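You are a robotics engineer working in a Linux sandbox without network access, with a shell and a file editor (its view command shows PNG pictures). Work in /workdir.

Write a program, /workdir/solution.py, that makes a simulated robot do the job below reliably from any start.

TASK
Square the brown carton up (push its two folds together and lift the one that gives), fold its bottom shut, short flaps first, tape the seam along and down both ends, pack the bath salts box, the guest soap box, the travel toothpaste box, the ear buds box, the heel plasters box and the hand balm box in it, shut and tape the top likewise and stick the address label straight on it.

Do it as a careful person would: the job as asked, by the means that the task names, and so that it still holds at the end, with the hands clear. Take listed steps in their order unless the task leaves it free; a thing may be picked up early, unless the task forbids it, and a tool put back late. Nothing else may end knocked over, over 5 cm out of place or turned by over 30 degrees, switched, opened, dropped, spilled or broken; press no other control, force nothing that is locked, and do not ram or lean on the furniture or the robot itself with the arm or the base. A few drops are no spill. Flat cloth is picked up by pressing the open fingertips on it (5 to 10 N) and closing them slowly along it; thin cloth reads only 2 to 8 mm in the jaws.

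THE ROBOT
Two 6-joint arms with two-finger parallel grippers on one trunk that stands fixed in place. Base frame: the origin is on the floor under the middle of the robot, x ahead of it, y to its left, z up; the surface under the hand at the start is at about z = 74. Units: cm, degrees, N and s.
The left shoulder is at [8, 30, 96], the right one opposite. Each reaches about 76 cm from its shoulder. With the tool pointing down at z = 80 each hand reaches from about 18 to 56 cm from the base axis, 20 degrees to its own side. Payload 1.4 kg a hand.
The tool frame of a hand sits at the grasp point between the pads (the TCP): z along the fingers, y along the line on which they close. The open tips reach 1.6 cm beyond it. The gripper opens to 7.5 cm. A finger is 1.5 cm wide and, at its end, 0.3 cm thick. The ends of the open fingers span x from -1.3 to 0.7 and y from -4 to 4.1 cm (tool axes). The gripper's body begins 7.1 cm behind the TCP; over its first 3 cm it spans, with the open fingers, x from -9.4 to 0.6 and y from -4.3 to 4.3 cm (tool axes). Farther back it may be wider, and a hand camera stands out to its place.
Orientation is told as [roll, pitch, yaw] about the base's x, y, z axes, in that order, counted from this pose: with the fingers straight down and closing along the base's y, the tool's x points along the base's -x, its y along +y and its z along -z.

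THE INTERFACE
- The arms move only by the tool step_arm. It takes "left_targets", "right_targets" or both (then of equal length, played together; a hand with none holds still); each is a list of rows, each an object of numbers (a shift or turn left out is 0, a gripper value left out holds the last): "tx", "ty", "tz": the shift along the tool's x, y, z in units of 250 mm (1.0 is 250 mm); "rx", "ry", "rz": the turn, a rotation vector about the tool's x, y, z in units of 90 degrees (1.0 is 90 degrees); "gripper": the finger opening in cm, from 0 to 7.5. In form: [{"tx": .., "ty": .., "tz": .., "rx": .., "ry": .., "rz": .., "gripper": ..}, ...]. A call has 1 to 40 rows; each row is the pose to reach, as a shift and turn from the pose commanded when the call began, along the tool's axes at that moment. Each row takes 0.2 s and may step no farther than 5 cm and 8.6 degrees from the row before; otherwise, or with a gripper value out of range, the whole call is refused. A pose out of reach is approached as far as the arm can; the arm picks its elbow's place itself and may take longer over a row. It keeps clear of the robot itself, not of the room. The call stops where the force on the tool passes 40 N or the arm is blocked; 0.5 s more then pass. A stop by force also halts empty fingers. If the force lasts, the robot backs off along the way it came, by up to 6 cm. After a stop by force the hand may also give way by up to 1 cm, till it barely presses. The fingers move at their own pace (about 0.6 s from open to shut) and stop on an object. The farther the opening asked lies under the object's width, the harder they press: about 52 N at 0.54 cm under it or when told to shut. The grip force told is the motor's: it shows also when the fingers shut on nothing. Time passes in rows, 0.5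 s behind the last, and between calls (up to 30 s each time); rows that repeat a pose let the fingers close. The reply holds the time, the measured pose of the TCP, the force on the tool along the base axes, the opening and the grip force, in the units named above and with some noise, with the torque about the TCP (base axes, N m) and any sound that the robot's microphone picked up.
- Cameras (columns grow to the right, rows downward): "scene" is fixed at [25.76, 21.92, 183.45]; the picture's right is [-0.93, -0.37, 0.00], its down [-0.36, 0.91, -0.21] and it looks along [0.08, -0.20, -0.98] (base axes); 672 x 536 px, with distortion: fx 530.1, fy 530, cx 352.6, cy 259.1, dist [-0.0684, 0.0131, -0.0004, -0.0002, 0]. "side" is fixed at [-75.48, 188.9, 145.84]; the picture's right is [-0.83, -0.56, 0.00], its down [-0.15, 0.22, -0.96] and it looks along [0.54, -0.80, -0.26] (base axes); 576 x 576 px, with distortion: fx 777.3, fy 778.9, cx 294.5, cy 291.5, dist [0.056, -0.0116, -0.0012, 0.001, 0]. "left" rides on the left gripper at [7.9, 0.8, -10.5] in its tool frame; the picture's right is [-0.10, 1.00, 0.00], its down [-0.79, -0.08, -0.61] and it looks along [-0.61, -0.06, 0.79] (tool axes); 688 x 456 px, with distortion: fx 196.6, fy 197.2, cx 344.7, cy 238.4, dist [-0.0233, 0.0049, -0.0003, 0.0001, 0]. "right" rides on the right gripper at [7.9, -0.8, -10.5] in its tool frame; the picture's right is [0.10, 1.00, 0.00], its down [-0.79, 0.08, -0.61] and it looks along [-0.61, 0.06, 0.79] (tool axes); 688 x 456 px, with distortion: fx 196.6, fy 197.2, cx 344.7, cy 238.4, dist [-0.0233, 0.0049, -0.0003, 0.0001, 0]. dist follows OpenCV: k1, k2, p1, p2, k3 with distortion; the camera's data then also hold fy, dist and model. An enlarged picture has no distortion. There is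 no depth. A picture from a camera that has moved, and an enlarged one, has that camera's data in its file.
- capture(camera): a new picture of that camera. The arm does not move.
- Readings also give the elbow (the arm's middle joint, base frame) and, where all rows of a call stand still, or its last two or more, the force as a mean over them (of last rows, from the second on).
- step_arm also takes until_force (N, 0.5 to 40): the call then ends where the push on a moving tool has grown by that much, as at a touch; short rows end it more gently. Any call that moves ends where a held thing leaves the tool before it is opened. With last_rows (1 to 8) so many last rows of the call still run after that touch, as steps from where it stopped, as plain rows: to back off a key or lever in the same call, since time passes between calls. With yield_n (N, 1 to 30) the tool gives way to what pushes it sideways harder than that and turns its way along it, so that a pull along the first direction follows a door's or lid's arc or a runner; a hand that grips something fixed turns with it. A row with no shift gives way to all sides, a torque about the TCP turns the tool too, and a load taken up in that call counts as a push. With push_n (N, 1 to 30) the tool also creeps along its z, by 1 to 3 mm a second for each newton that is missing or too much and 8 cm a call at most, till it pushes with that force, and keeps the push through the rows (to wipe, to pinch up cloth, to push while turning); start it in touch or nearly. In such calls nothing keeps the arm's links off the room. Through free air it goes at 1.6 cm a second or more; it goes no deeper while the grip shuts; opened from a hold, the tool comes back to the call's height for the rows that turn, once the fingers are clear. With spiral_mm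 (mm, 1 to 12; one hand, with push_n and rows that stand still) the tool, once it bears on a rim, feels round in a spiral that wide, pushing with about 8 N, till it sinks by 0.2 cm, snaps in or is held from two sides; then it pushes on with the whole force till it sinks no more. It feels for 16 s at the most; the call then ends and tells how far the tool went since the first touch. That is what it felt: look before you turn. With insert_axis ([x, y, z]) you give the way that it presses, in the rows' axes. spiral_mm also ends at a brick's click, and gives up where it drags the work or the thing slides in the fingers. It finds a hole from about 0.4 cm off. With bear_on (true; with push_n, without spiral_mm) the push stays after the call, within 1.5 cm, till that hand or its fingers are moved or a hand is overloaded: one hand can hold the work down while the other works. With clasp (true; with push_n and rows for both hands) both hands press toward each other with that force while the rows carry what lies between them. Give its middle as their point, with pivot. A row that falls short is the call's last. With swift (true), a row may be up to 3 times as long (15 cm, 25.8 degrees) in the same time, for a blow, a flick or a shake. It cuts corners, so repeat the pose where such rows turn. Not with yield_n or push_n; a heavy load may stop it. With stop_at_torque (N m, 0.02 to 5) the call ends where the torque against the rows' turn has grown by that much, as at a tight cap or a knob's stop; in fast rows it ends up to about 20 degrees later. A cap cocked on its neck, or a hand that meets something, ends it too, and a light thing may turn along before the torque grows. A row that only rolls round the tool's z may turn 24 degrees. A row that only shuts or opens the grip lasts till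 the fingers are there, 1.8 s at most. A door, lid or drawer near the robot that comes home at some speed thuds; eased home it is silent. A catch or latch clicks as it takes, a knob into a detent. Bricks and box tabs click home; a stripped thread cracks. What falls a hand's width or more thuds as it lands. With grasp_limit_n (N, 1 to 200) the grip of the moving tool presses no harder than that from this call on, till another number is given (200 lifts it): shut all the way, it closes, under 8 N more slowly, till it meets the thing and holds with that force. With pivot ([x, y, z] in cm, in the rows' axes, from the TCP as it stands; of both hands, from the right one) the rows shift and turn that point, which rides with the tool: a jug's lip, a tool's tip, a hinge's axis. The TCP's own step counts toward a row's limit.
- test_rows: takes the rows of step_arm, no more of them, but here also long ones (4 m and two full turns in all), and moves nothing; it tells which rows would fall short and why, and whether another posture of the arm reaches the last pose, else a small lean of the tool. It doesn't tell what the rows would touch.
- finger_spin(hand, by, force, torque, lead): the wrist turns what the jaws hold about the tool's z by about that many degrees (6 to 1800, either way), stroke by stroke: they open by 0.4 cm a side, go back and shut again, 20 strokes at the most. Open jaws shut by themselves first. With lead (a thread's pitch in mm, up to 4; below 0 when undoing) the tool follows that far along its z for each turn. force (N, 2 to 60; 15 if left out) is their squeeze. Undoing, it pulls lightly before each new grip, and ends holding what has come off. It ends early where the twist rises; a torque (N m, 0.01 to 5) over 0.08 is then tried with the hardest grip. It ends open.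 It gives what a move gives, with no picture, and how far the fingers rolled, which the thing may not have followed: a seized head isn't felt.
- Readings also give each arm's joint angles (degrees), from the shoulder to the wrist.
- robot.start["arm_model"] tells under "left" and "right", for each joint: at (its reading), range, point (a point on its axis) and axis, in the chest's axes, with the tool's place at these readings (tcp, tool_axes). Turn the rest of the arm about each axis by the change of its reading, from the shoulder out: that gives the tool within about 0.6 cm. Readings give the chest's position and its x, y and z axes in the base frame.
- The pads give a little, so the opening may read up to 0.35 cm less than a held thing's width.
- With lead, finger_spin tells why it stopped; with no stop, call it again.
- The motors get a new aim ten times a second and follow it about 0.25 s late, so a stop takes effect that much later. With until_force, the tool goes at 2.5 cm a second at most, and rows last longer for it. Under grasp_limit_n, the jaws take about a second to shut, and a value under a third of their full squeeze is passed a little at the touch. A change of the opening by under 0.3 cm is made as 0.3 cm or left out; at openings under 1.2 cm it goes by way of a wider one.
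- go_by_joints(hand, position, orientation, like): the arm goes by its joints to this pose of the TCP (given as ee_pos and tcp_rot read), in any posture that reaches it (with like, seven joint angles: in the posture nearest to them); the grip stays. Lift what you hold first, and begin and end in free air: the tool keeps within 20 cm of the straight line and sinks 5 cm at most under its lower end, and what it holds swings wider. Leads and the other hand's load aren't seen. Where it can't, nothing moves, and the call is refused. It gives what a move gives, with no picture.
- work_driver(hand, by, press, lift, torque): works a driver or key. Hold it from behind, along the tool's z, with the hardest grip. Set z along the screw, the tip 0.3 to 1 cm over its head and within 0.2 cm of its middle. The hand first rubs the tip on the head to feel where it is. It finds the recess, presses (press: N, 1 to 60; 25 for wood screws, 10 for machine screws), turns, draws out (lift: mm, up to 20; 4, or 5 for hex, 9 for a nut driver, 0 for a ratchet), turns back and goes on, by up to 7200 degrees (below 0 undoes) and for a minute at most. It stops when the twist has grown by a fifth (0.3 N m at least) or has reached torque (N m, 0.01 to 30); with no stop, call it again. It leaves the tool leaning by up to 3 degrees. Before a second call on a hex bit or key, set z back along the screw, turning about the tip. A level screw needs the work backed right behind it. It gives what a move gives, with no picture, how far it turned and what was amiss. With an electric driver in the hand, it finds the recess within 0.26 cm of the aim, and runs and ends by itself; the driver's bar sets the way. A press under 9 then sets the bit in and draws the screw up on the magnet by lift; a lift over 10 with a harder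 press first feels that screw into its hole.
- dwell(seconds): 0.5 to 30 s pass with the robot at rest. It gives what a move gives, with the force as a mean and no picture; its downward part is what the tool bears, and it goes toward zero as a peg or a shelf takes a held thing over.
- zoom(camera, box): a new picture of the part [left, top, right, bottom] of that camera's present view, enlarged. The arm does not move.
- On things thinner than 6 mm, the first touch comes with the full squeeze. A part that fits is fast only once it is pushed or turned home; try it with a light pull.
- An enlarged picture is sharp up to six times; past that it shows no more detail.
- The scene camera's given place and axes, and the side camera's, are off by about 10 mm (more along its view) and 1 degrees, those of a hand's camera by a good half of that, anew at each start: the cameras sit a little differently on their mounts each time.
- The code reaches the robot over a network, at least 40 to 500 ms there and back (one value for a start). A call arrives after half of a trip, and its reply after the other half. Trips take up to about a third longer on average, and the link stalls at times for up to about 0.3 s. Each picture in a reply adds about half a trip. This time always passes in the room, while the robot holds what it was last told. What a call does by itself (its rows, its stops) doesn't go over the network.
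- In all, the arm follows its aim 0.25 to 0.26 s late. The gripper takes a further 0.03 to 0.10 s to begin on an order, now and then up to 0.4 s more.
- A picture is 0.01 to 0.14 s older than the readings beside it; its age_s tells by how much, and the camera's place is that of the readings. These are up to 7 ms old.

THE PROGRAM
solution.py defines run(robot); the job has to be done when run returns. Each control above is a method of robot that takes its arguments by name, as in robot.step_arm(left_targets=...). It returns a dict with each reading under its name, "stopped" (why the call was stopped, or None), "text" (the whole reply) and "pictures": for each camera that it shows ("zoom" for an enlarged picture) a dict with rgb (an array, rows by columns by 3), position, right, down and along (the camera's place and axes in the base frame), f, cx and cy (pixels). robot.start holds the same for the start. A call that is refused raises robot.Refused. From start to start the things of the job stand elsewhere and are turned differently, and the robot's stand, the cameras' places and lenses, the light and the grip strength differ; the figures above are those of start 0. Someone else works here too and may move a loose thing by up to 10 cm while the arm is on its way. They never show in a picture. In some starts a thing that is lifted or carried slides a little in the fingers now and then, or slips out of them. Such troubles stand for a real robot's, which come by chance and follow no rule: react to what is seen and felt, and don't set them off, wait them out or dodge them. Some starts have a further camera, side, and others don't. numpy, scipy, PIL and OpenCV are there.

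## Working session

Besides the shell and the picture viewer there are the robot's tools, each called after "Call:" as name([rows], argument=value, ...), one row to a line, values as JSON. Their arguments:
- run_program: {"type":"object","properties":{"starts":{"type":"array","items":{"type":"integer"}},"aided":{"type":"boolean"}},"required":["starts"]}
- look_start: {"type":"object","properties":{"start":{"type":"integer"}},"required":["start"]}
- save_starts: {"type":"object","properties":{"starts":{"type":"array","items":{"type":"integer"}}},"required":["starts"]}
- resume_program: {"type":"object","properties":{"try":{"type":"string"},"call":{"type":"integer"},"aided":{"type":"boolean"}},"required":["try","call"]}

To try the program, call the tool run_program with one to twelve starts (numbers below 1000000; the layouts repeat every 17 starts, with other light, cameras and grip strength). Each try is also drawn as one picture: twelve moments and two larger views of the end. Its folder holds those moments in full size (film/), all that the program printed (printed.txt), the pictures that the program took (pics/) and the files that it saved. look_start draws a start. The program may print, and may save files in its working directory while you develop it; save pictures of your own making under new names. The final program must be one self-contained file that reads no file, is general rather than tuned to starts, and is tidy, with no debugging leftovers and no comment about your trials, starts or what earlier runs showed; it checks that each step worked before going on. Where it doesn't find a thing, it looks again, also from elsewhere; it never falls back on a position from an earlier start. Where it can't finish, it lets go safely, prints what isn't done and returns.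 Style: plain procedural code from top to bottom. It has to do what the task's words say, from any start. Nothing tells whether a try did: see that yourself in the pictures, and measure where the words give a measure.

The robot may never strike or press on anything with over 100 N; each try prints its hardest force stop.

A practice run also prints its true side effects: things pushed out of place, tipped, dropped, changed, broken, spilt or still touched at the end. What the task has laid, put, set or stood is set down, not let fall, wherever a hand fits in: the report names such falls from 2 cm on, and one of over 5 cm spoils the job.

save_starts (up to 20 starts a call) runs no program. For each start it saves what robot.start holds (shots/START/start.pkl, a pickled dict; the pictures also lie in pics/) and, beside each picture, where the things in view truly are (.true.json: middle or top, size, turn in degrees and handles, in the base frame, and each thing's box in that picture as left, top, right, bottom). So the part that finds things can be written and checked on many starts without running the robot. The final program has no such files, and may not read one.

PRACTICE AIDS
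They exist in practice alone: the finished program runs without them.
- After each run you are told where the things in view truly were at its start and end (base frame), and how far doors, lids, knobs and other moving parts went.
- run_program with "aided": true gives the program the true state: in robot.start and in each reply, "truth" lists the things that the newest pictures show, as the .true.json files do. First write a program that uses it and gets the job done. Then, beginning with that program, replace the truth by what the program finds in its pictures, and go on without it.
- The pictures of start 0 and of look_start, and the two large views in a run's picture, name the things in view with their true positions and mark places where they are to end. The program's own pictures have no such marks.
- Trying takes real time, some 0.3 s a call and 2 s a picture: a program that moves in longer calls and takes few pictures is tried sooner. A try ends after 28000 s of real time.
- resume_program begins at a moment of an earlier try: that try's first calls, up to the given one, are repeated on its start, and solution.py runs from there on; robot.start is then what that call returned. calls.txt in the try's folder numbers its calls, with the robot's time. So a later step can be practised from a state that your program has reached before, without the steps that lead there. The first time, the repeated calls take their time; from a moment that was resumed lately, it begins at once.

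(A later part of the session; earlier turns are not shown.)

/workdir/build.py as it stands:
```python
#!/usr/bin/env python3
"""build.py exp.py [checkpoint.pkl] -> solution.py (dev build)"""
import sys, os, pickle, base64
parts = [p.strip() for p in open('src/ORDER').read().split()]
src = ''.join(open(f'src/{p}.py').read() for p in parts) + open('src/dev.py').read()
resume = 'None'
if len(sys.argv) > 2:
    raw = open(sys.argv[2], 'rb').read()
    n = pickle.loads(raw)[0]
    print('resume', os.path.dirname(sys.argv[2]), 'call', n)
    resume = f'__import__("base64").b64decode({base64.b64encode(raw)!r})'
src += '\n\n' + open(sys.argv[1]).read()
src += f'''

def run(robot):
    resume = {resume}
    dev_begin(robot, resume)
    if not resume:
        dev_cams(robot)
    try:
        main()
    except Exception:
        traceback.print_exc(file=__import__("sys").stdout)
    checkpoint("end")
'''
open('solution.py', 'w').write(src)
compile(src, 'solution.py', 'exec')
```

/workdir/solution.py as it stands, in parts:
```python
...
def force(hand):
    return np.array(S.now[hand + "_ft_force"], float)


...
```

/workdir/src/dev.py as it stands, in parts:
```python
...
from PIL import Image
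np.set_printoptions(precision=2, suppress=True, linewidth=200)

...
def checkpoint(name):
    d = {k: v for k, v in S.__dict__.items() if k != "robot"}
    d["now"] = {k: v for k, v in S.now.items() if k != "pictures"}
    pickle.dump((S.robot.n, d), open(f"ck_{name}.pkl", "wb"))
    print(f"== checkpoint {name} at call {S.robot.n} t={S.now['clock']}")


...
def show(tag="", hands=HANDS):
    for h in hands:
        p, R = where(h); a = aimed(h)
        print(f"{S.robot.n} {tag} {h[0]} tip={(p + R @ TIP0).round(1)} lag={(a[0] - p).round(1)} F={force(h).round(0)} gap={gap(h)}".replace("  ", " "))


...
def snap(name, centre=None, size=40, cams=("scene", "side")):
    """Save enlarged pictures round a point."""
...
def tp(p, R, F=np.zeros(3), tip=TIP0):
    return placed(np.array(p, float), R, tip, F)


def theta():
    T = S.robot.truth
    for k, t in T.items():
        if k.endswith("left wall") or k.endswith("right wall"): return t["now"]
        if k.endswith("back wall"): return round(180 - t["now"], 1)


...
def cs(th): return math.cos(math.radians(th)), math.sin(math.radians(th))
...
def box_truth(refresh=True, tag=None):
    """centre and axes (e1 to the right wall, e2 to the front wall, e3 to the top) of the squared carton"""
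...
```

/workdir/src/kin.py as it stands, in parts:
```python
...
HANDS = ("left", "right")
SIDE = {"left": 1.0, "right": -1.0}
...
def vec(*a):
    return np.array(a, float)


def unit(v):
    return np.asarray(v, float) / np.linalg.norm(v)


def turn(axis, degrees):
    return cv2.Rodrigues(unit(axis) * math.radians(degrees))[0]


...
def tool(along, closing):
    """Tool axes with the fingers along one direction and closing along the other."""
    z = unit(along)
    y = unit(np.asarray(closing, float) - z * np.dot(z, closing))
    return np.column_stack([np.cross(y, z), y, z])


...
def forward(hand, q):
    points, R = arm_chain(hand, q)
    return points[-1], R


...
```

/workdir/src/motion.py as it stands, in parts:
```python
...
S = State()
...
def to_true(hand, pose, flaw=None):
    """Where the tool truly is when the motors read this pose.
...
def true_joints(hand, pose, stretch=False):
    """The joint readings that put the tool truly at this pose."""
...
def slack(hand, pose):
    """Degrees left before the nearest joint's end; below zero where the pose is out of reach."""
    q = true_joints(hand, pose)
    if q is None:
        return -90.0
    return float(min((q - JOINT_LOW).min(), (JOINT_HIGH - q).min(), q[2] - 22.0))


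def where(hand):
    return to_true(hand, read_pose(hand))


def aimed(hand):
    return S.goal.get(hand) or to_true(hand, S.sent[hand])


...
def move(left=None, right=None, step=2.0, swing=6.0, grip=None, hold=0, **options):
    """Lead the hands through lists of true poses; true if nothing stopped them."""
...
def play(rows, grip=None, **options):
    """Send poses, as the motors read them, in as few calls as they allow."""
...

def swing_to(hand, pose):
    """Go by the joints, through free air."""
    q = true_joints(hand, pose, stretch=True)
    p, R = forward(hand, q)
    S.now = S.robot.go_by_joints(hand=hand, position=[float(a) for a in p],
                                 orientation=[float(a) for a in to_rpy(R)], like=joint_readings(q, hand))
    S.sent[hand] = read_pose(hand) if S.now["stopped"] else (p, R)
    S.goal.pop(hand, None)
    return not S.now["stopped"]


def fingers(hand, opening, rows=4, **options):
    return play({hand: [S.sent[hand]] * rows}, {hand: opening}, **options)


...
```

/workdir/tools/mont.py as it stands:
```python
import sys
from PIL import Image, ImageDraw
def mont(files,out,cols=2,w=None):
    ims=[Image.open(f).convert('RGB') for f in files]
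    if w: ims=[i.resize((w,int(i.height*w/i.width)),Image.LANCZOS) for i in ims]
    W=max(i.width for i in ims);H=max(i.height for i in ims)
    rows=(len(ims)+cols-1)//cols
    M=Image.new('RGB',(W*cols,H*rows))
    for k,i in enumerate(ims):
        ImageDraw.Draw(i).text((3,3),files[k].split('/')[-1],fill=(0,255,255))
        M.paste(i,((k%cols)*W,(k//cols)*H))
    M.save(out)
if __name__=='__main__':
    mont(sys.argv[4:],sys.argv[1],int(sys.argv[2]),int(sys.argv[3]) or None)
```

Call:
run_program(starts=[5], aided=true)

```text
start 5: the program ran to its end; ended at 39 s after 27 calls; force stops 0; side effects: none; picture: runs/023_start5/film.png
truly, at the start (base frame, cm): brown carton middle [50.3, 3.5, 74.2], turned -90.0 degrees; bath salts box middle [52.3, 31.6, 76.0], turned -140.0 degrees; brown carton inside top [45.8, 3.5, 81.8], turned -90.0 degrees; guest soap box middle [43.6, 20.6, 75.5], turned 149.0 degrees; travel toothpaste box middle [70.2, 3.2, 75.4], turned -93.0 degrees; ear buds box middle [60.4, -30.4, 75.9], turned 28.0 degrees; heel plasters box middle [54.5, 46.1, 75.2], turned -149.0 degrees; hand balm box middle [46.7, -31.2, 76.0], turned -75.0 degrees; address label middle [69.8, 25.5, 81.5], turned -74.0 degrees; brown carton back bottom flap middle [41.3, -11.5, 75.1], turned to 0.0 degrees (shut 90.0, open 0.0); brown carton right bottom flap middle [41.7, -15.0, 74.4], turned to -0.0 degrees (shut 90.0, open 0.0); brown carton back wall middle [50.2, -11.5, 75.1], turned to 178.0 degrees (shut 90.0, open 0.0); brown carton front bottom flap middle [41.4, 3.5, 74.2], turned to 0.0 degrees (shut 90.0, open 0.0); brown carton left bottom flap middle [41.8, 7.0, 74.8], turned to 0.0 degrees (shut 90.0, open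 0.0); brown carton left wall middle [50.3, 7.0, 74.8], turned to 2.0 degrees (shut 90.0, open 0.0); brown carton back top flap middle [59.1, -11.5, 75.1], turned to 0.0 degrees (shut 90.0, open 0.0)
truly, at the end (base frame, cm): brown carton middle [50.8, -9.0, 74.2], turned -88.0 degrees; bath salts box middle [52.3, 31.6, 76.0], turned -140.0 degrees; brown carton inside top [46.4, -9.2, 81.8], turned -88.0 degrees; guest soap box middle [43.6, 21.0, 75.5], turned 151.0 degrees; travel toothpaste box middle [70.2, 3.2, 75.4], turned -93.0 degrees; ear buds box middle [60.4, -30.4, 75.9], turned 28.0 degrees; heel plasters box middle [54.5, 46.1, 75.2], turned -149.0 degrees; hand balm box middle [46.7, -31.2, 76.0], turned -75.0 degrees; address label middle [69.8, 25.5, 81.5], turned -74.0 degrees; brown carton right wall middle [51.2, -20.5, 81.9], turned to 87.4 degrees (shut 90.0, open 0.0); brown carton right bottom flap middle [42.7, -20.8, 81.8], turned to -0.0 degrees (shut 90.0, open 0.0); brown carton back wall middle [50.9, -9.7, 89.5], turned to 92.6 degrees (shut 90.0, open 0.0); brown carton right top flap middle [59.7, -20.3, 81.8], turned to -0.0 degrees (shut 90.0, open 0.0); brown carton back bottom flap middle [42.0, -10.0, 89.5], turned to 0.0 degrees (shut 90.0, open 0.0); brown carton left wall middle [50.5, 1.8, 81.9], turned to 87.4 degrees (shut 90.0, open 0.0); brown carton back top flap middle [59.7, -9.4, 89.5], turned to 0.0 degrees (shut 90.0, open 0.0)
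truly, parts that move: brown carton back bottom flap turns from 90 (shut) to 0 (open) degrees: 0 at the start, 0 to 0 on the way, 0 at the end; brown carton right bottom flap turns from 90 (shut) to 0 (open) degrees: -0 at the start, -0 to -0 on the way, -0 at the end; brown carton back wall turns from 90 (shut) to 0 (open) degrees: 178 at the start, 45 to 178 on the way, 92.6 at the end; brown carton front bottom flap turns from 90 (shut) to 0 (open) degrees: 0 at the start, 0 to 0 on the way, 0 at the end; brown carton left bottom flap turns from 90 (shut) to 0 (open) degrees: 0 at the start, 0 to 0 on the way, -0 at the end; brown carton left wall turns from 90 (shut) to 0 (open) degrees: 2 at the start, 2 to 135 on the way, 87.4 at the end; brown carton back top flap turns from 90 (shut) to 0 (open) degrees: 0 at the start, 0 to 0 on the way, 0 at the end; brown carton left top flap turns from 90 (shut) to 0 (open) degrees: 0 at the start, 0 to 3.4 on the way, 1.3 at the end
[-0.   -0.97 -0.26]
5 l tip=[50. 14.1 74.2] lag=[ 0.3 0.4 -0. ] F=[0. 5. 1.] gap=0.0
5 r tip=[ 50.2 -23.  74.6] lag=[ 0.1 -0.4 -0.5] F=[-3. -6. 2.] gap=0.0
   T 0 38 [ 0.2 -0.8 -0.6] C [50.3, 3.3, 74.2] yaw -90.0 tilt 0 bbf=0 bw=178 fbf=0 lbf=0 ltf=0 lw=2 rbf=-0
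   T 9 39 [ 0.7 -0.8  1. ] C [50.1, 3.3, 74.3] yaw -91.0 tilt 0 bbf=0 bw=178 fbf=0 lbf=0 ltf=0 lw=2 rbf=-0
   T 9 39 [ 0.8 -1.1  1. ] C [50.1, 3.3, 74.2] yaw -91.0 tilt 0 bbf=0 bw=177 fbf=0 lbf=0 ltf=0 lw=3 rbf=-0
   T 15 40 [ 0.8 -0.9  1. ] C [50.1, 3.3, 74.2] yaw -91.0 tilt 0 bbf=0 bw=171 fbf=0 lbf=0 ltf=0 lw=9 rbf=-0
   T 25 42 [ 0.8 -0.3  1.1] C [50.1, 3.3, 74.5] yaw -91.0 tilt 2 bbf=0 bw=168 fbf=0 lbf=0 ltf=0 lw=12 rbf=-0
   T 35 44 [0.6 0.5 1.2] C [50.2, 3.3, 75.1] yaw -90.0 tilt 5 bbf=0 bw=168 fbf=0 lbf=0 ltf=0 lw=12 rbf=-0
   T 50 48 [0.4 2.1 1. ] C [50.1, 3.5, 76.1] yaw -89.0 tilt 10 bbf=0 bw=168 fbf=0 lbf=0 ltf=0 lw=12 rbf=-0
   T 65 52 [0.6 3.6 1. ] C [50.1, 4.6, 76.7] yaw -90.0 tilt 13 bbf=0 bw=168 fbf=0 lbf=0 ltf=0 lw=12 rbf=-0
   T 85 55 [0.4 0.5 0.1] C [50.2, 5.0, 74.3] yaw -89.0 tilt 1 bbf=0 bw=110 fbf=0 lbf=0 ltf=0 lw=70 rbf=-0
   T 90 50 [-0.6 -0.3 -0.6] C [50.5, -2.8, 74.3] yaw -86.0 tilt 1 bbf=0 bw=100 fbf=0 lbf=0 ltf=0 lw=80 rbf=-0
   T 105 53 [-0.5 -0.8 -1. ] C [50.6, -3.6, 74.3] yaw -85.0 tilt 1 bbf=0 bw=80 fbf=0 lbf=0 ltf=0 lw=100 rbf=-0
   T 120 51 [-0.4 -0.7 -1.3] C [51.1, -3.8, 74.6] yaw -87.0 tilt 2 bbf=0 btf=0 bw=64 lbf=0 ltf=3 lw=116 rbf=-0
== checkpoint press at call 19 t=26.1
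   T alone C [51.0, -3.8, 74.2] yaw -87.0 tilt 0 bbf=0 btf=0 bw=60 lbf=0 ltf=1 lw=120 rbf=-0
   T 130 C [50.9, -5.9, 74.2] yaw -87.0 tilt 0 bbf=0 bw=45 fbf=0 lbf=-0 ltf=1 lw=135 rbf=-0
   T 138 C [50.9, -5.9, 74.2] yaw -87.0 tilt 0 bbf=0 bw=45 fbf=0 lbf=-0 ltf=1 lw=135 rbf=-0
   T 125 C [50.9, -6.9, 74.2] yaw -88.0 tilt 0 bbf=0 bw=45 fbf=0 lbf=-0 ltf=1 lw=135 rbf=-0
   T 110 C [50.6, -8.8, 74.2] yaw -89.0 tilt 0 bbf=0 btf=0 bw=55 lbf=-0 ltf=1 lw=125 rbf=-0
   T 95 C [50.7, -8.9, 74.2] yaw -89.0 tilt 0 bbf=0 btf=0 bw=70 lbf=-0 ltf=1 lw=110 rbf=-0
   T 85 C [50.8, -9.0, 74.2] yaw -88.0 tilt 0 bbf=0 btf=0 bw=81 lbf=-0 ltf=1 lw=99 rbf=-0
   T free C [50.8, -9.0, 74.2] yaw -88.0 tilt 0 bbf=0 btf=0 bw=93 lbf=-0 ltf=1 lw=87 rbf=-0
== checkpoint end at call 27 t=38.8
```

```bash
cd /workdir && python3 - <<'EOF'
s=open('src/motion.py').read()
a=s.index("def swing_to"); b=s.index("def fingers")
s=s[:a]+'''def swing_to(hand, pose):
    """Go by the joints, through free air."""
    a, b = true_joints(hand, aimed(hand), True), true_joints(hand, pose, True)
    count = 1 + int(abs(b - a).max() / 4)
    path = [to_true(hand, forward(hand, a + (b - a) * (k + 1) / count)) for k in range(count - 1)]
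    return move(**{hand: path + [pose]}, step=4.5, swing=8.0)


'''+s[b:]
open('src/motion.py','w').write(s)
EOF
cat >> src/dev.py <<'EOF'
def clasp_pose(O,a,e,side,ang,flip,F=0,out=0):
    inward=a*side
    R=tool(cs(ang)[0]*inward+cs(ang)[1]*e,np.cross(a,e))
    if ((R@X)@inward>0)!=flip: R=R@turn(Z,180)
    return tp(O-inward*(11.35+out),R,F*inward)
def tip(h0,h1,w0,to=None,F=7,snaps=True,sign=1):
    O,K=box_truth(tag='before'); a=K[:,0]*np.sign(-K[1,0]); a=unit(a*[1,1,0]); f=np.cross(Z,a)
    to=O if to is None else to
    cfg={}
    def P(h,t,up,F,out=0,c=None):
        ang,t0,flip=c or cfg[h]
        o=O+(to-O)*t/90; o[2]=74+h0*cs(t)[0]+max(w0*cs(t)[1],0)*(1 if t<89 else h1/w0)+up
        tt=t0+(t if sign>0 else 90-t)
        return clasp_pose(o,a,cs(tt)[0]*f-cs(tt)[1]*Z,SIDE[h],ang,flip,F,out)
    for h in HANDS:
        best=max((min(slack(h,P(h,t,1,0,0,(ang,t0,flip))) for t in (0,22,45,67,90)),ang,t0,flip) for ang in (20,30,40) for t0 in range(-20,61,10) for flip in (0,1))
        cfg[h]=best[1:]; print(h,best)
    for h in HANDS: swing_to(h,P(h,0,6,0,7))
    play({h:[S.sent[h]]*3 for h in HANDS},{'left':6,'right':6})
    def both(seq,**k): move(*[[P(h,*s) for s in seq] for h in HANDS],**k)
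    both([(0,0,0,3),(0,0,0,0.7)]); both([(0,0,F)],step=0.7,hold=2); box_truth(tag='clasped'); show()
    if snaps: snap('b',O,60)
    both([(t,2,F) for t in (0,15,30,45,60,75,90)],step=1.5,swing=4,hold=1); box_truth(tag='turned'); show()
    both([(90,-0.7,F)],step=1,hold=2); box_truth(tag='down')
    both([(90,-0.3,0),(90,0,0,5)],step=1); box_truth(tag='free')
    if snaps: snap('c',O,60)
EOF
cat > exp/e16.py <<'EOF'
def main():
    p,R=where('right'); move(right=[(p+vec(-5,-8,3),R)])
    tip(7.85,12.6,12.6,vec(46,-7,0))
    checkpoint('stand')
EOF
python3 build.py exp/e16.py runs/023_start5/ck_end.pkl
```

```text
resume runs/023_start5 call 27
```

Call:
resume_program(try="runs/023_start5", call=27, aided=true)

```text
start 5: the program ran to its end; ended at 73 s after 24 calls; force stops 0; side effects: parcel back top is still touched; picture: runs/024_start5/film.png
truly, at the start (base frame, cm): brown carton middle [50.3, 3.5, 74.2], turned -90.0 degrees; bath salts box middle [52.3, 31.6, 76.0], turned -140.0 degrees; brown carton inside top [45.8, 3.5, 81.8], turned -90.0 degrees; guest soap box middle [43.6, 20.6, 75.5], turned 149.0 degrees; travel toothpaste box middle [70.2, 3.2, 75.4], turned -93.0 degrees; ear buds box middle [60.4, -30.4, 75.9], turned 28.0 degrees; heel plasters box middle [54.5, 46.1, 75.2], turned -149.0 degrees; hand balm box middle [46.7, -31.2, 76.0], turned -75.0 degrees; address label middle [69.8, 25.5, 81.5], turned -74.0 degrees; brown carton back bottom flap middle [41.3, -11.5, 75.1], turned to 0.0 degrees (shut 90.0, open 0.0); brown carton right bottom flap middle [41.7, -15.0, 74.4], turned to -0.0 degrees (shut 90.0, open 0.0); brown carton back wall middle [50.2, -11.5, 75.1], turned to 178.0 degrees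 (shut 90.0, open 0.0); brown carton front bottom flap middle [41.4, 3.5, 74.2], turned to 0.0 degrees (shut 90.0, open 0.0); brown carton left bottom flap middle [41.8, 7.0, 74.8], turned to 0.0 degrees (shut 90.0, open 0.0); brown carton left wall middle [50.3, 7.0, 74.8], turned to 2.0 degrees (shut 90.0, open 0.0); brown carton back top flap middle [59.1, -11.5, 75.1], turned to 0.0 degrees (shut 90.0, open 0.0)
truly, at the end (base frame, cm): brown carton middle [42.3, 7.2, 74.2], turned -73.0 degrees; bath salts box middle [52.3, 31.6, 76.0], turned -140.0 degrees; brown carton inside top [38.0, 6.0, 81.8], turned -73.0 degrees; guest soap box middle [42.8, 23.3, 75.5], turned 168.0 degrees; travel toothpaste box middle [70.2, 3.2, 75.4], turned -93.0 degrees; ear buds box middle [60.4, -30.4, 75.9], turned 28.0 degrees; heel plasters box middle [54.5, 46.1, 75.2], turned -149.0 degrees; hand balm box middle [47.2, -28.1, 76.0], turned -72.0 degrees; address label middle [69.8, 25.5, 81.5], turned -74.0 degrees; brown carton left wall middle [40.6, 13.0, 79.9], turned to 46.5 degrees (shut 90.0, open 0.0); brown carton left top flap middle [48.8, 15.3, 79.9], turned to 1.3 degrees (shut 90.0, open 0.0); brown carton back wall middle [45.3, -2.6, 85.4], turned to 133.6 degrees (shut 90.0, open 0.0); brown carton back top flap middle [53.8, -0.1, 85.4], turned to 0.1 degrees (shut 90.0, open 0.0); brown carton front top flap middle [50.8, 9.8, 74.2], turned to 1.1 degrees (shut 90.0, open 0.0); brown carton left bottom flap middle [32.5, 10.5, 79.9], turned to -0.0 degrees (shut 90.0, open 0.0); brown carton right bottom flap middle [38.9, -10.8, 79.7], turned to -0.0 degrees (shut 90.0, open 0.0)
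truly, parts that move: brown carton back bottom flap turns from 90 (shut) to 0 (open) degrees: 0 at the start, 0 to 0 on the way, 0 at the end; brown carton right bottom flap turns from 90 (shut) to 0 (open) degrees: -0 at the start, -0 to -0 on the way, -0 at the end; brown carton back wall turns from 90 (shut) to 0 (open) degrees: 178 at the start, 45 to 178 on the way, 133.6 at the end; brown carton front bottom flap turns from 90 (shut) to 0 (open) degrees: 0 at the start, 0 to 0 on the way, 0 at the end; brown carton left bottom flap turns from 90 (shut) to 0 (open) degrees: 0 at the start, 0 to 0 on the way, -0 at the end; brown carton left wall turns from 90 (shut) to 0 (open) degrees: 2 at the start, 2 to 135 on the way, 46.5 at the end; brown carton back top flap turns from 90 (shut) to 0 (open) degrees: 0 at the start, 0 to 0.1 on the way, 0.1 at the end; brown carton left top flap turns from 90 (shut) to 0 (open) degrees: 0 at the start, 0 to 3.4 on the way, 1.3 at the end
30 B before O=[50.8 -9.3 81.9] e1=[ 0.03 -1.   -0.01] e3=[1.   0.03 0.  ] err=0.3 bbf=0 lbf=-0 ltf=1 lw=87 rbf=-0 rtf=-0 rw=87
left (21.793507168212372, 30, 30, 0)
right (12.952452922598226, 40, 10, 1)
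38 B clasped O=[50.9 -9.5 81.9] e1=[ 0.02 -1.   -0.  ] e3=[ 1.    0.02 -0.  ] err=0.1 bw=90 lbf=-0 ltf=1 lw=90 rbf=-0 rtf=-0 rw=90
38 l tip=[50.2 1.8 82.4] lag=[ 0.3 0.2 -0.5] F=[-2. 8. 2.] gap=5.97
38 r tip=[ 51.8 -21.1 83.7] lag=[-0.6 0.5 -1.7] F=[ 0. -10.  5.] gap=6.0
43 B turned O=[43.7 -3.7 81.6] e1=[ 0.17 -0.98 -0.08] e3=[ 0.98  0.17 -0.03] err=2.2 btf=0 bw=109 ltf=1 lw=71 rbf=-0 rtf=-0 rw=71
43 l tip=[45.5 1.8 91. ] lag=[ 0.1 2.5 -2.3] F=[-8. -2. 1.] gap=5.97
43 r tip=[ 46. -16.5 89.8] lag=[ 0.3 -1.8 -1.2] F=[-7. 2. 0.] gap=6.04
46 B down O=[43.7 -2.2 80.7] e1=[ 0.17 -0.98 -0.14] e3=[ 0.98  0.18 -0.08] err=3.9 btf=0 bw=125 ltf=1 lw=55 rbf=-0 rtf=-0 rw=55
49 B free O=[43.5  2.9 79.4] e1=[ 0.22 -0.94 -0.25] e3=[ 0.97  0.24 -0.08] err=4.2 btf=0 bw=134 ftf=1 lbf=-0 ltf=1 lw=46 rbf=-0
== checkpoint stand at call 51 t=72.5
== checkpoint end at call 51 t=72.5
```

```bash
cd /workdir && python3 tools/mont.py tmp/a.png 1 1000 runs/024_start5/s_b.png; python3 tools/mont.py tmp/b.png 3 500 $(ls runs/024_start5/film/* | tail -8 | head -6); ls runs/024_start5/film
```

```text
00_0s.png
01_11s.png
02_17s.png
03_29s.png
04_35s.png
05_40s.png
06_46s.png
07_59s.png
08_62s.png
09_68s.png
10_70s.png
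11_73s.png
```

View /workdir/tmp/a.png

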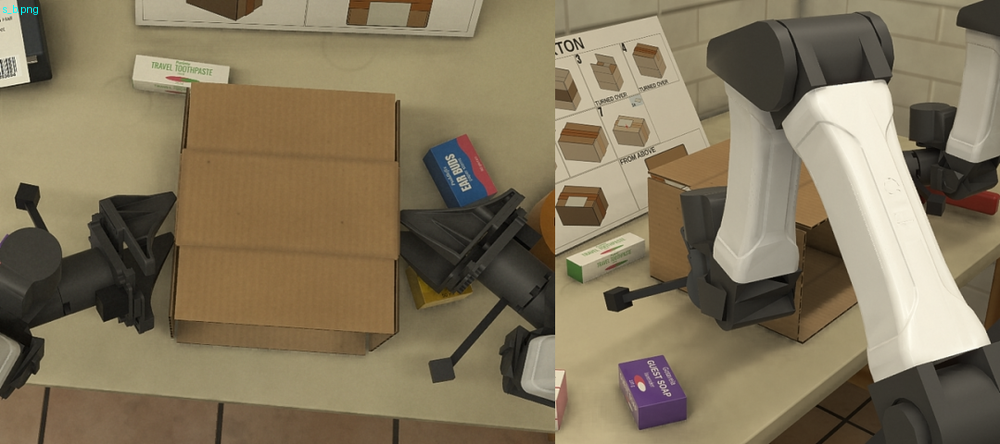

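View /workdir/tmp/b.png

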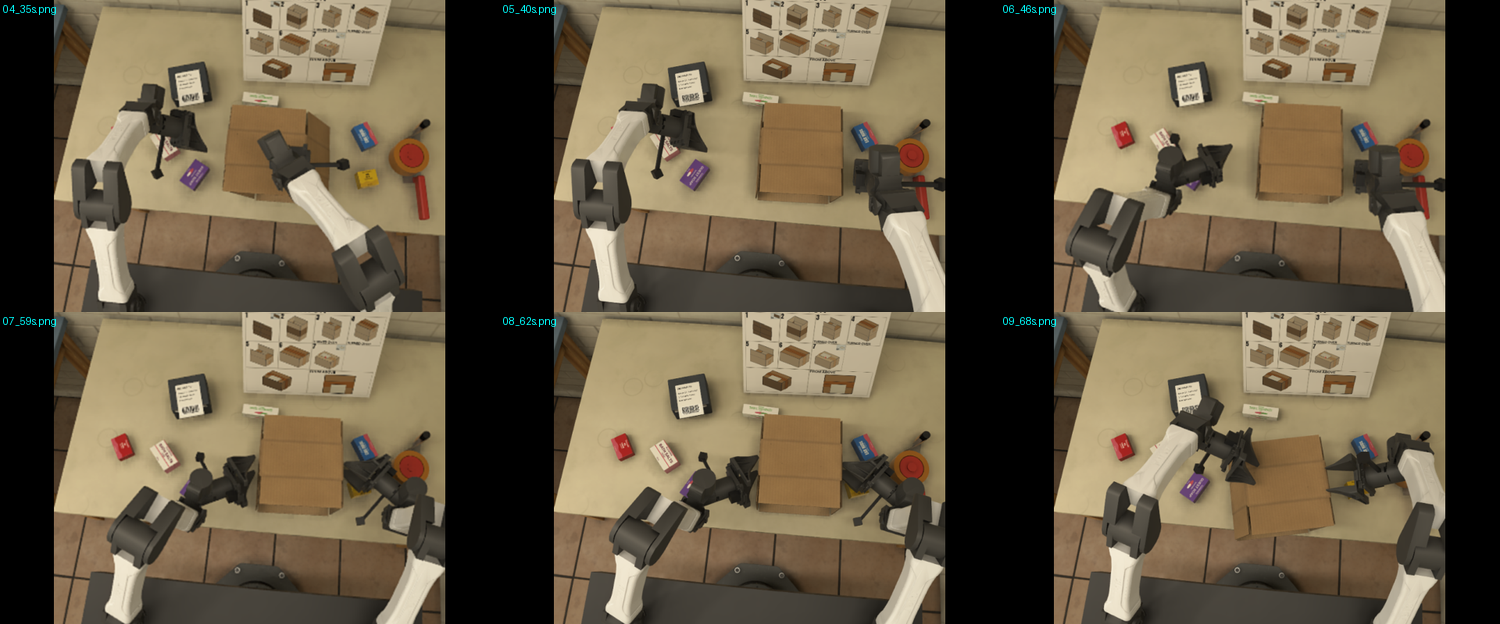

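```bash
cd /workdir && python3 - <<'EOF'
s=open('src/dev.py').read()
s=s.replace("    both([(t,2,F) for t in (0,15,30,45,60,75,90)],step=1.5,swing=4,hold=1); box_truth(tag='turned'); show()","""    for t in (0,15,30,45,60,75,90):
        both([(t,3,F)],step=1.5,swing=4,hold=1); box_truth(tag=t,refresh=False); show()
        if t in (0,30): snap(f'b{t}',O,50)""")
s=s.replace("for t0 in range(-20,61,10) for flip","for t0 in range(20,61,10) for flip")
open('src/dev.py','w').write(s)
EOF
python3 build.py exp/e16.py runs/023_start5/ck_end.pkl
```

```text
resume runs/023_start5 call 27
```

Call:
resume_program(try="runs/023_start5", call=27, aided=true)

```text
start 5: the program ran to its end; ended at 79 s after 32 calls; force stops 0; side effects: parcel back is still touched; picture: runs/025_start5/film.png
truly, at the start (base frame, cm): brown carton middle [50.3, 3.5, 74.2], turned -90.0 degrees; bath salts box middle [52.3, 31.6, 76.0], turned -140.0 degrees; brown carton inside top [45.8, 3.5, 81.8], turned -90.0 degrees; guest soap box middle [43.6, 20.6, 75.5], turned 149.0 degrees; travel toothpaste box middle [70.2, 3.2, 75.4], turned -93.0 degrees; ear buds box middle [60.4, -30.4, 75.9], turned 28.0 degrees; heel plasters box middle [54.5, 46.1, 75.2], turned -149.0 degrees; hand balm box middle [46.7, -31.2, 76.0], turned -75.0 degrees; address label middle [69.8, 25.5, 81.5], turned -74.0 degrees; brown carton back bottom flap middle [41.3, -11.5, 75.1], turned to 0.0 degrees (shut 90.0, open 0.0); brown carton right bottom flap middle [41.7, -15.0, 74.4], turned to -0.0 degrees (shut 90.0, open 0.0); brown carton back wall middle [50.2, -11.5, 75.1], turned to 178.0 degrees (shut 90.0, open 0.0); brown carton front bottom flap middle [41.4, 3.5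, 74.2], turned to 0.0 degrees (shut 90.0, open 0.0); brown carton left bottom flap middle [41.8, 7.0, 74.8], turned to 0.0 degrees (shut 90.0, open 0.0); brown carton left wall middle [50.3, 7.0, 74.8], turned to 2.0 degrees (shut 90.0, open 0.0); brown carton back top flap middle [59.1, -11.5, 75.1], turned to 0.0 degrees (shut 90.0, open 0.0)
truly, at the end (base frame, cm): brown carton middle [48.6, -5.0, 74.2], turned -88.0 degrees; bath salts box middle [52.3, 31.6, 76.0], turned -140.0 degrees; guest soap box middle [43.6, 21.0, 75.5], turned 151.0 degrees; travel toothpaste box middle [70.2, 3.2, 75.4], turned -93.0 degrees; ear buds box middle [60.4, -30.4, 75.9], turned 28.0 degrees; heel plasters box middle [54.5, 46.1, 75.2], turned -149.0 degrees; hand balm box middle [47.1, -28.0, 76.0], turned -72.0 degrees; address label middle [69.8, 25.5, 81.5], turned -74.0 degrees; brown carton right wall middle [49.0, -20.4, 80.4], turned to 55.4 degrees (shut 90.0, open 0.0); brown carton back wall middle [48.8, -13.5, 86.9], turned to 124.6 degrees (shut 90.0, open 0.0); brown carton left wall middle [48.4, 1.9, 80.7], turned to 55.4 degrees (shut 90.0, open 0.0); brown carton right bottom flap middle [40.5, -20.7, 80.4], turned to -0.0 degrees (shut 90.0, open 0.0); brown carton back bottom flap middle [40.0, -13.8, 86.9], turned to 0.2 degrees (shut 90.0, open 0.0); brown carton left bottom flap middle [39.9, 1.6, 80.7], turned to 0.0 degrees (shut 90.0, open 0.0); brown carton right top flap middle [57.5, -20.2, 80.4], turned to -0.0 degrees (shut 90.0, open 0.0); brown carton back top flap middle [57.7, -13.3, 86.9], turned to 0.1 degrees (shut 90.0, open 0.0)
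truly, parts that move: brown carton back bottom flap turns from 90 (shut) to 0 (open) degrees: 0 at the start, 0 to 0.2 on the way, 0.2 at the end; brown carton right bottom flap turns from 90 (shut) to 0 (open) degrees: -0 at the start, -0 to -0 on the way, -0 at the end; brown carton back wall turns from 90 (shut) to 0 (open) degrees: 178 at the start, 89.6 to 178 on the way, 124.6 at the end; brown carton front bottom flap turns from 90 (shut) to 0 (open) degrees: 0 at the start, 0 to 0 on the way, 0 at the end; brown carton left bottom flap turns from 90 (shut) to 0 (open) degrees: 0 at the start, 0 to 0 on the way, 0 at the end; brown carton left wall turns from 90 (shut) to 0 (open) degrees: 2 at the start, 2 to 90.4 on the way, 55.4 at the end; brown carton back top flap turns from 90 (shut) to 0 (open) degrees: 0 at the start, 0 to 0.1 on the way, 0.1 at the end; brown carton right wall turns from 90 (shut) to 0 (open) degrees: 87.4 at the start, 55.4 to 90.4 on the way, 55.4 at the end
ight (-0.2536006570049949, 40, 20, 1)
38 B clasped O=[50.9 -9.5 81.9] e1=[ 0.03 -1.   -0.  ] e3=[ 1.    0.03 -0.  ] err=0.1 bbf=0 bw=90 lbf=-0 ltf=1 lw=90 rbf=-0 rtf=-0 rw=90
38 l tip=[50.1 1.7 82.3] lag=[ 0.3 0.2 -0.5] F=[-4. 8. 2.] gap=5.97
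38 r tip=[ 51.7 -21.2 83.4] lag=[-0.5 0.4 -1.5] F=[ 1. -9. 4.] gap=6.0
41 B 0 O=[50.7 -9.2 83. ] e1=[ 0. -1. -0.] e3=[ 1.    0.   -0.04] err=0.1 bw=90 lbf=-0 ltf=1 lw=90 rbf=-0 rtf=-0 rw=90
41 l tip=[50.2 2. 83.5] lag=[ 0.3 -0.1 1.3] F=[ 3. 6. -5.] gap=5.97
41 r tip=[ 51.1 -20.9 84.5] lag=[0.1 0.1 0.3] F=[ 2. -7. -3.] gap=6.04
44 B 15 O=[48.9 -8.7 81.9] e1=[ 0.01 -1.   -0.  ] e3=[1.   0.01 0.  ] err=0.1 bw=91 lbf=-0 ltf=1 lw=89 rbf=-0 rtf=-0 rw=89
44 l tip=[49.5 2.5 86.8] lag=[ 0.2 -0.1 1. ] F=[ 2. 5. -5.] gap=5.97
44 r tip=[ 50.1 -20.4 87.2] lag=[0.3 0. 0.6] F=[-1. -6. -2.] gap=6.04
45 B 30 O=[48.9 -8.4 81.9] e1=[ 0.02 -1.   -0.  ] e3=[1.   0.02 0.  ] err=0.1 bw=91 lbf=-0 ltf=1 lw=89 rbf=-0 rtf=-0 rw=89
45 l tip=[48.6 2.7 89. ] lag=[0.3 0.1 1. ] F=[-1. 5. -2.] gap=5.97
45 r tip=[ 49.3 -20.1 89.3] lag=[0.3 0.1 0.8] F=[ 0. -6. -4.] gap=6.04
48 B 45 O=[48.6 -7.5 81.9] e1=[-0.01 -1.    0.  ] e3=[ 1.   -0.01  0.  ] err=0.1 bbf=0 bw=90 lbf=-0 lw=90 rbf=-0 rtf=-0 rw=90
48 l tip=[47.4 1.1 92.9] lag=[ 0.5 2. -1.4] F=[-2. 1. -0.] gap=5.97
48 r tip=[ 47.8 -17.7 91.7] lag=[ 0.9 -1.8 -0.3] F=[-8. 4. 1.] gap=6.04
49 B 60 O=[48.6 -7.9 81.9] e1=[-0.01 -1.   -0.02] e3=[ 1.   -0.01  0.  ] err=0.4 bbf=0 btf=0 bw=93 lbf=-0 lw=87 rbf=-0 rw=87
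49 l tip=[46.4 1.2 93.4] lag=[ 0.8 2.4 -1.4] F=[-6. 0. -1.] gap=5.97
49 r tip=[ 47.2 -17.3 93. ] lag=[ 0.7 -1.8 -1.1] F=[-5. 1. -0.] gap=6.04
50 B 75 O=[48.6 -7.9 81.9] e1=[-0.01 -1.   -0.02] e3=[ 1.   -0.01  0.  ] err=0.4 bbf=0 btf=0 bw=93 lbf=-0 lw=87 rbf=-0 rw=87
50 l tip=[45.8 1.7 92.6] lag=[ 0.5 2.2 -1.3] F=[-7. -0. -1.] gap=5.97
50 r tip=[ 46.7 -16.9 92.4] lag=[ 0.4 -1.8 -1.2] F=[-6. 1. -0.] gap=6.04
51 B 90 O=[48.6 -7.9 81.9] e1=[-0.   -1.   -0.01] e3=[ 1.   -0.01  0.01] err=0.4 bbf=0 bw=93 lbf=-0 lw=87 rbf=-0 rtf=-0 rw=87
51 l tip=[45.4 1.9 91.8] lag=[ 0.2 2.4 -2.1] F=[-10. -2.  1.] gap=5.97
51 r tip=[ 46.5 -16.6 91.5] lag=[-0. -1.7 -1.8] F=[-5. 1. 1.] gap=6.04
54 B down O=[48.7 -8.  81.9] e1=[ 0.   -1.   -0.01] e3=[ 1.  0. -0.] err=0.4 bbf=0 btf=0 bw=93 lbf=-0 lw=87 rbf=-0 rtf=-0 rw=87
57 B free O=[ 48.9 -10.3  80.8] e1=[ 0.03 -0.99 -0.14] e3=[1.   0.03 0.02] err=3.3 bbf=0 btf=0 bw=120 lbf=0 lw=60 rbf=-0 rtf=-0 rw=60
== checkpoint stand at call 59 t=78.2
== checkpoint end at call 59 t=78.2
```

```bash
cd /workdir && cat > exp/e17.py <<'EOF'
def main():
    p,R=where('right'); move(right=[(p+vec(-5,-8,3),R)])
    O,K=box_truth(tag='before'); a=K[:,0]; a=unit(a*[1,1,0]); f=np.cross(Z,a)
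    cfg={'left':(30,30,0),'right':(40,20,1)}
    def P(h,t,up,F,out=0):
        ang,t0,flip=cfg[h]; tt=t0+t
        return clasp_pose(O+(up+1.5)*Z,a,cs(tt)[0]*f-cs(tt)[1]*Z,SIDE[h],ang,flip,F,out)
    def both(seq,**k): move(*[[P(h,*s) for s in seq] for h in HANDS],**k)
    for h in HANDS: swing_to(h,P(h,0,6,0,7))
    play({h:[S.sent[h]]*3 for h in HANDS},{'left':6,'right':6})
    for F in (7,7,11,15):
        both([(0,0,0,3),(0,0,0,0.7)]); both([(0,0,F)],step=0.7,hold=2)
        for t,up in ((0,3),(0,7),(15,7),(0,7)):
            both([(t,up,F)],step=1.5,swing=4,hold=2); o,k=box_truth(refresh=False); print(F,t,up,'z',o[2].round(1),'tilt',round(math.degrees(k[2,2])),theta(),[(where(h)[0][2].round(1),force(h)[1]) for h in HANDS])
        both([(0,-0.5,F),(0,0,0,0)],step=1); both([(0,0,0,3)])
        O,K=box_truth(refresh=False); a=unit(K[:,0]*[1,1,0]); f=np.cross(Z,a)
EOF
python3 build.py exp/e17.py runs/023_start5/ck_end.pkl; sed -i 's/^np.set_printoptions(precision=2, suppress=True, linewidth=200)/np.set_printoptions(precision=2, suppress=True, linewidth=200, legacy="1.25")/' src/dev.py tools/common.py solution.py
```

```text
resume runs/023_start5 call 27
```

Call:
resume_program(try="runs/023_start5", call=27, aided=true)

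```text
start 5: the program ran to its end; ended at 117 s after 39 calls; force stops 0; side effects: none; picture: runs/026_start5/film.png
truly, at the start (base frame, cm): brown carton middle [50.3, 3.5, 74.2], turned -90.0 degrees; bath salts box middle [52.3, 31.6, 76.0], turned -140.0 degrees; brown carton inside top [45.8, 3.5, 81.8], turned -90.0 degrees; guest soap box middle [43.6, 20.6, 75.5], turned 149.0 degrees; travel toothpaste box middle [70.2, 3.2, 75.4], turned -93.0 degrees; ear buds box middle [60.4, -30.4, 75.9], turned 28.0 degrees; heel plasters box middle [54.5, 46.1, 75.2], turned -149.0 degrees; hand balm box middle [46.7, -31.2, 76.0], turned -75.0 degrees; address label middle [69.8, 25.5, 81.5], turned -74.0 degrees; brown carton back bottom flap middle [41.3, -11.5, 75.1], turned to 0.0 degrees (shut 90.0, open 0.0); brown carton right bottom flap middle [41.7, -15.0, 74.4], turned to -0.0 degrees (shut 90.0, open 0.0); brown carton back wall middle [50.2, -11.5, 75.1], turned to 178.0 degrees (shut 90.0, open 0.0); brown carton front bottom flap middle [41.4, 3.5, 74.2], turned to 0.0 degrees (shut 90.0, open 0.0); brown carton left bottom flap middle [41.8, 7.0, 74.8], turned to 0.0 degrees (shut 90.0, open 0.0); brown carton left wall middle [50.3, 7.0, 74.8], turned to 2.0 degrees (shut 90.0, open 0.0); brown carton back top flap middle [59.1, -11.5, 75.1], turned to 0.0 degrees (shut 90.0, open 0.0)
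truly, at the end (base frame, cm): brown carton middle [48.1, -0.9, 74.2], turned -75.0 degrees; bath salts box middle [52.3, 31.6, 76.0], turned -140.0 degrees; brown carton inside top [43.8, -2.0, 81.8], turned -75.0 degrees; guest soap box middle [43.6, 21.0, 75.5], turned 151.0 degrees; travel toothpaste box middle [70.2, 3.2, 75.4], turned -93.0 degrees; ear buds box middle [60.4, -30.4, 75.9], turned 28.0 degrees; heel plasters box middle [54.5, 46.1, 75.2], turned -149.0 degrees; hand balm box middle [46.4, -34.6, 76.0], turned -83.0 degrees; address label middle [69.8, 25.5, 81.5], turned -74.0 degrees; brown carton left wall middle [46.2, 6.6, 81.1], turned to 62.8 degrees (shut 90.0, open 0.0); brown carton right wall middle [51.8, -15.0, 81.0], turned to 62.8 degrees (shut 90.0, open 0.0); brown carton right bottom flap middle [43.6, -17.1, 80.9], turned to 0.1 degrees (shut 90.0, open 0.0); brown carton left top flap middle [54.4, 8.7, 81.1], turned to 0.4 degrees (shut 90.0, open 0.0); brown carton left bottom flap middle [37.9, 4.5, 81.1], turned to 0.0 degrees (shut 90.0, open 0.0); brown carton right top flap middle [60.0, -12.9, 80.9], turned to -0.0 degrees (shut 90.0, open 0.0); brown carton back wall middle [49.8, -7.5, 87.9], turned to 117.2 degrees (shut 90.0, open 0.0)
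truly, parts that move: brown carton back bottom flap turns from 90 (shut) to 0 (open) degrees: 0 at the start, 0 to 0.1 on the way, 0.1 at the end; brown carton right bottom flap turns from 90 (shut) to 0 (open) degrees: -0 at the start, -0 to 0.1 on the way, 0.1 at the end; brown carton back wall turns from 90 (shut) to 0 (open) degrees: 178 at the start, 90.9 to 178 on the way, 117.2 at the end; brown carton front bottom flap turns from 90 (shut) to 0 (open) degrees: 0 at the start, 0 to 1.3 on the way, 1.3 at the end; brown carton left bottom flap turns from 90 (shut) to 0 (open) degrees: 0 at the start, 0 to 0 on the way, 0 at the end; brown carton left wall turns from 90 (shut) to 0 (open) degrees: 2 at the start, 2 to 89.1 on the way, 62.8 at the end; brown carton back top flap turns from 90 (shut) to 0 (open) degrees: 0 at the start, 0 to 0.4 on the way, 0.4 at the end; brown carton right wall turns from 90 (shut) to 0 (open) degrees: 87.4 at the start, 29.8 to 89.1 on the way, 62.8 at the end
30 B before O=[50.8 -9.4 81.9] e1=[ 0.03 -1.   -0.01] e3=[ 1.    0.03 -0.  ] err=0.3 bbf=0 bw=93 lbf=-0 ltf=1 lw=87 rbf=-0 rtf=-0 rw=87
7 0 3 z 83.7 tilt -1 87.7 [(85.7, 6.5), (86.3, -7.8)]
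7 0 7 z 87.7 tilt -1 87.3 [(89.7, 6.0), (90.3, -7.8)]
7 15 7 z 86.7 tilt -1 55.3 [(90.9, 1.5), (90.4, -0.9)]
7 0 7 z 87.2 tilt -1 50.6 [(92.3, 1.7), (91.2, -2.1)]
7 0 3 z 84.3 tilt -2 88.3 [(85.6, 5.6), (86.3, -6.7)]
7 0 7 z 88.1 tilt -1 88.5 [(89.6, 8.1), (90.2, -6.7)]
7 15 7 z 86.5 tilt -2 54.9 [(91.0, 2.7), (90.3, -0.1)]
7 0 7 z 87.5 tilt 3 50.0 [(92.3, 2.1), (91.1, -0.6)]
11 0 3 z 83.7 tilt -4 85.7 [(85.8, 10.4), (85.9, -10.9)]
11 0 7 z 87.5 tilt -1 85.5 [(89.7, 9.3), (89.9, -10.0)]
11 15 7 z 88.1 tilt -1 42.3 [(91.4, 0.9), (90.1, -1.6)]
11 0 7 z 89.2 tilt 0 39.6 [(92.5, 0.6), (91.2, -1.3)]
15 0 3 z 84.7 tilt -3 82.1 [(85.6, 15.5), (86.3, -14.8)]
15 0 7 z 88.5 tilt -1 81.6 [(89.5, 13.3), (90.3, -14.5)]
15 15 7 z 91.2 tilt -22 34.4 [(92.8, -0.4), (90.6, 0.3)]
15 0 7 z 92.0 tilt -24 29.8 [(93.9, 1.8), (91.4, -0.5)]
== checkpoint end at call 66 t=117.0
```

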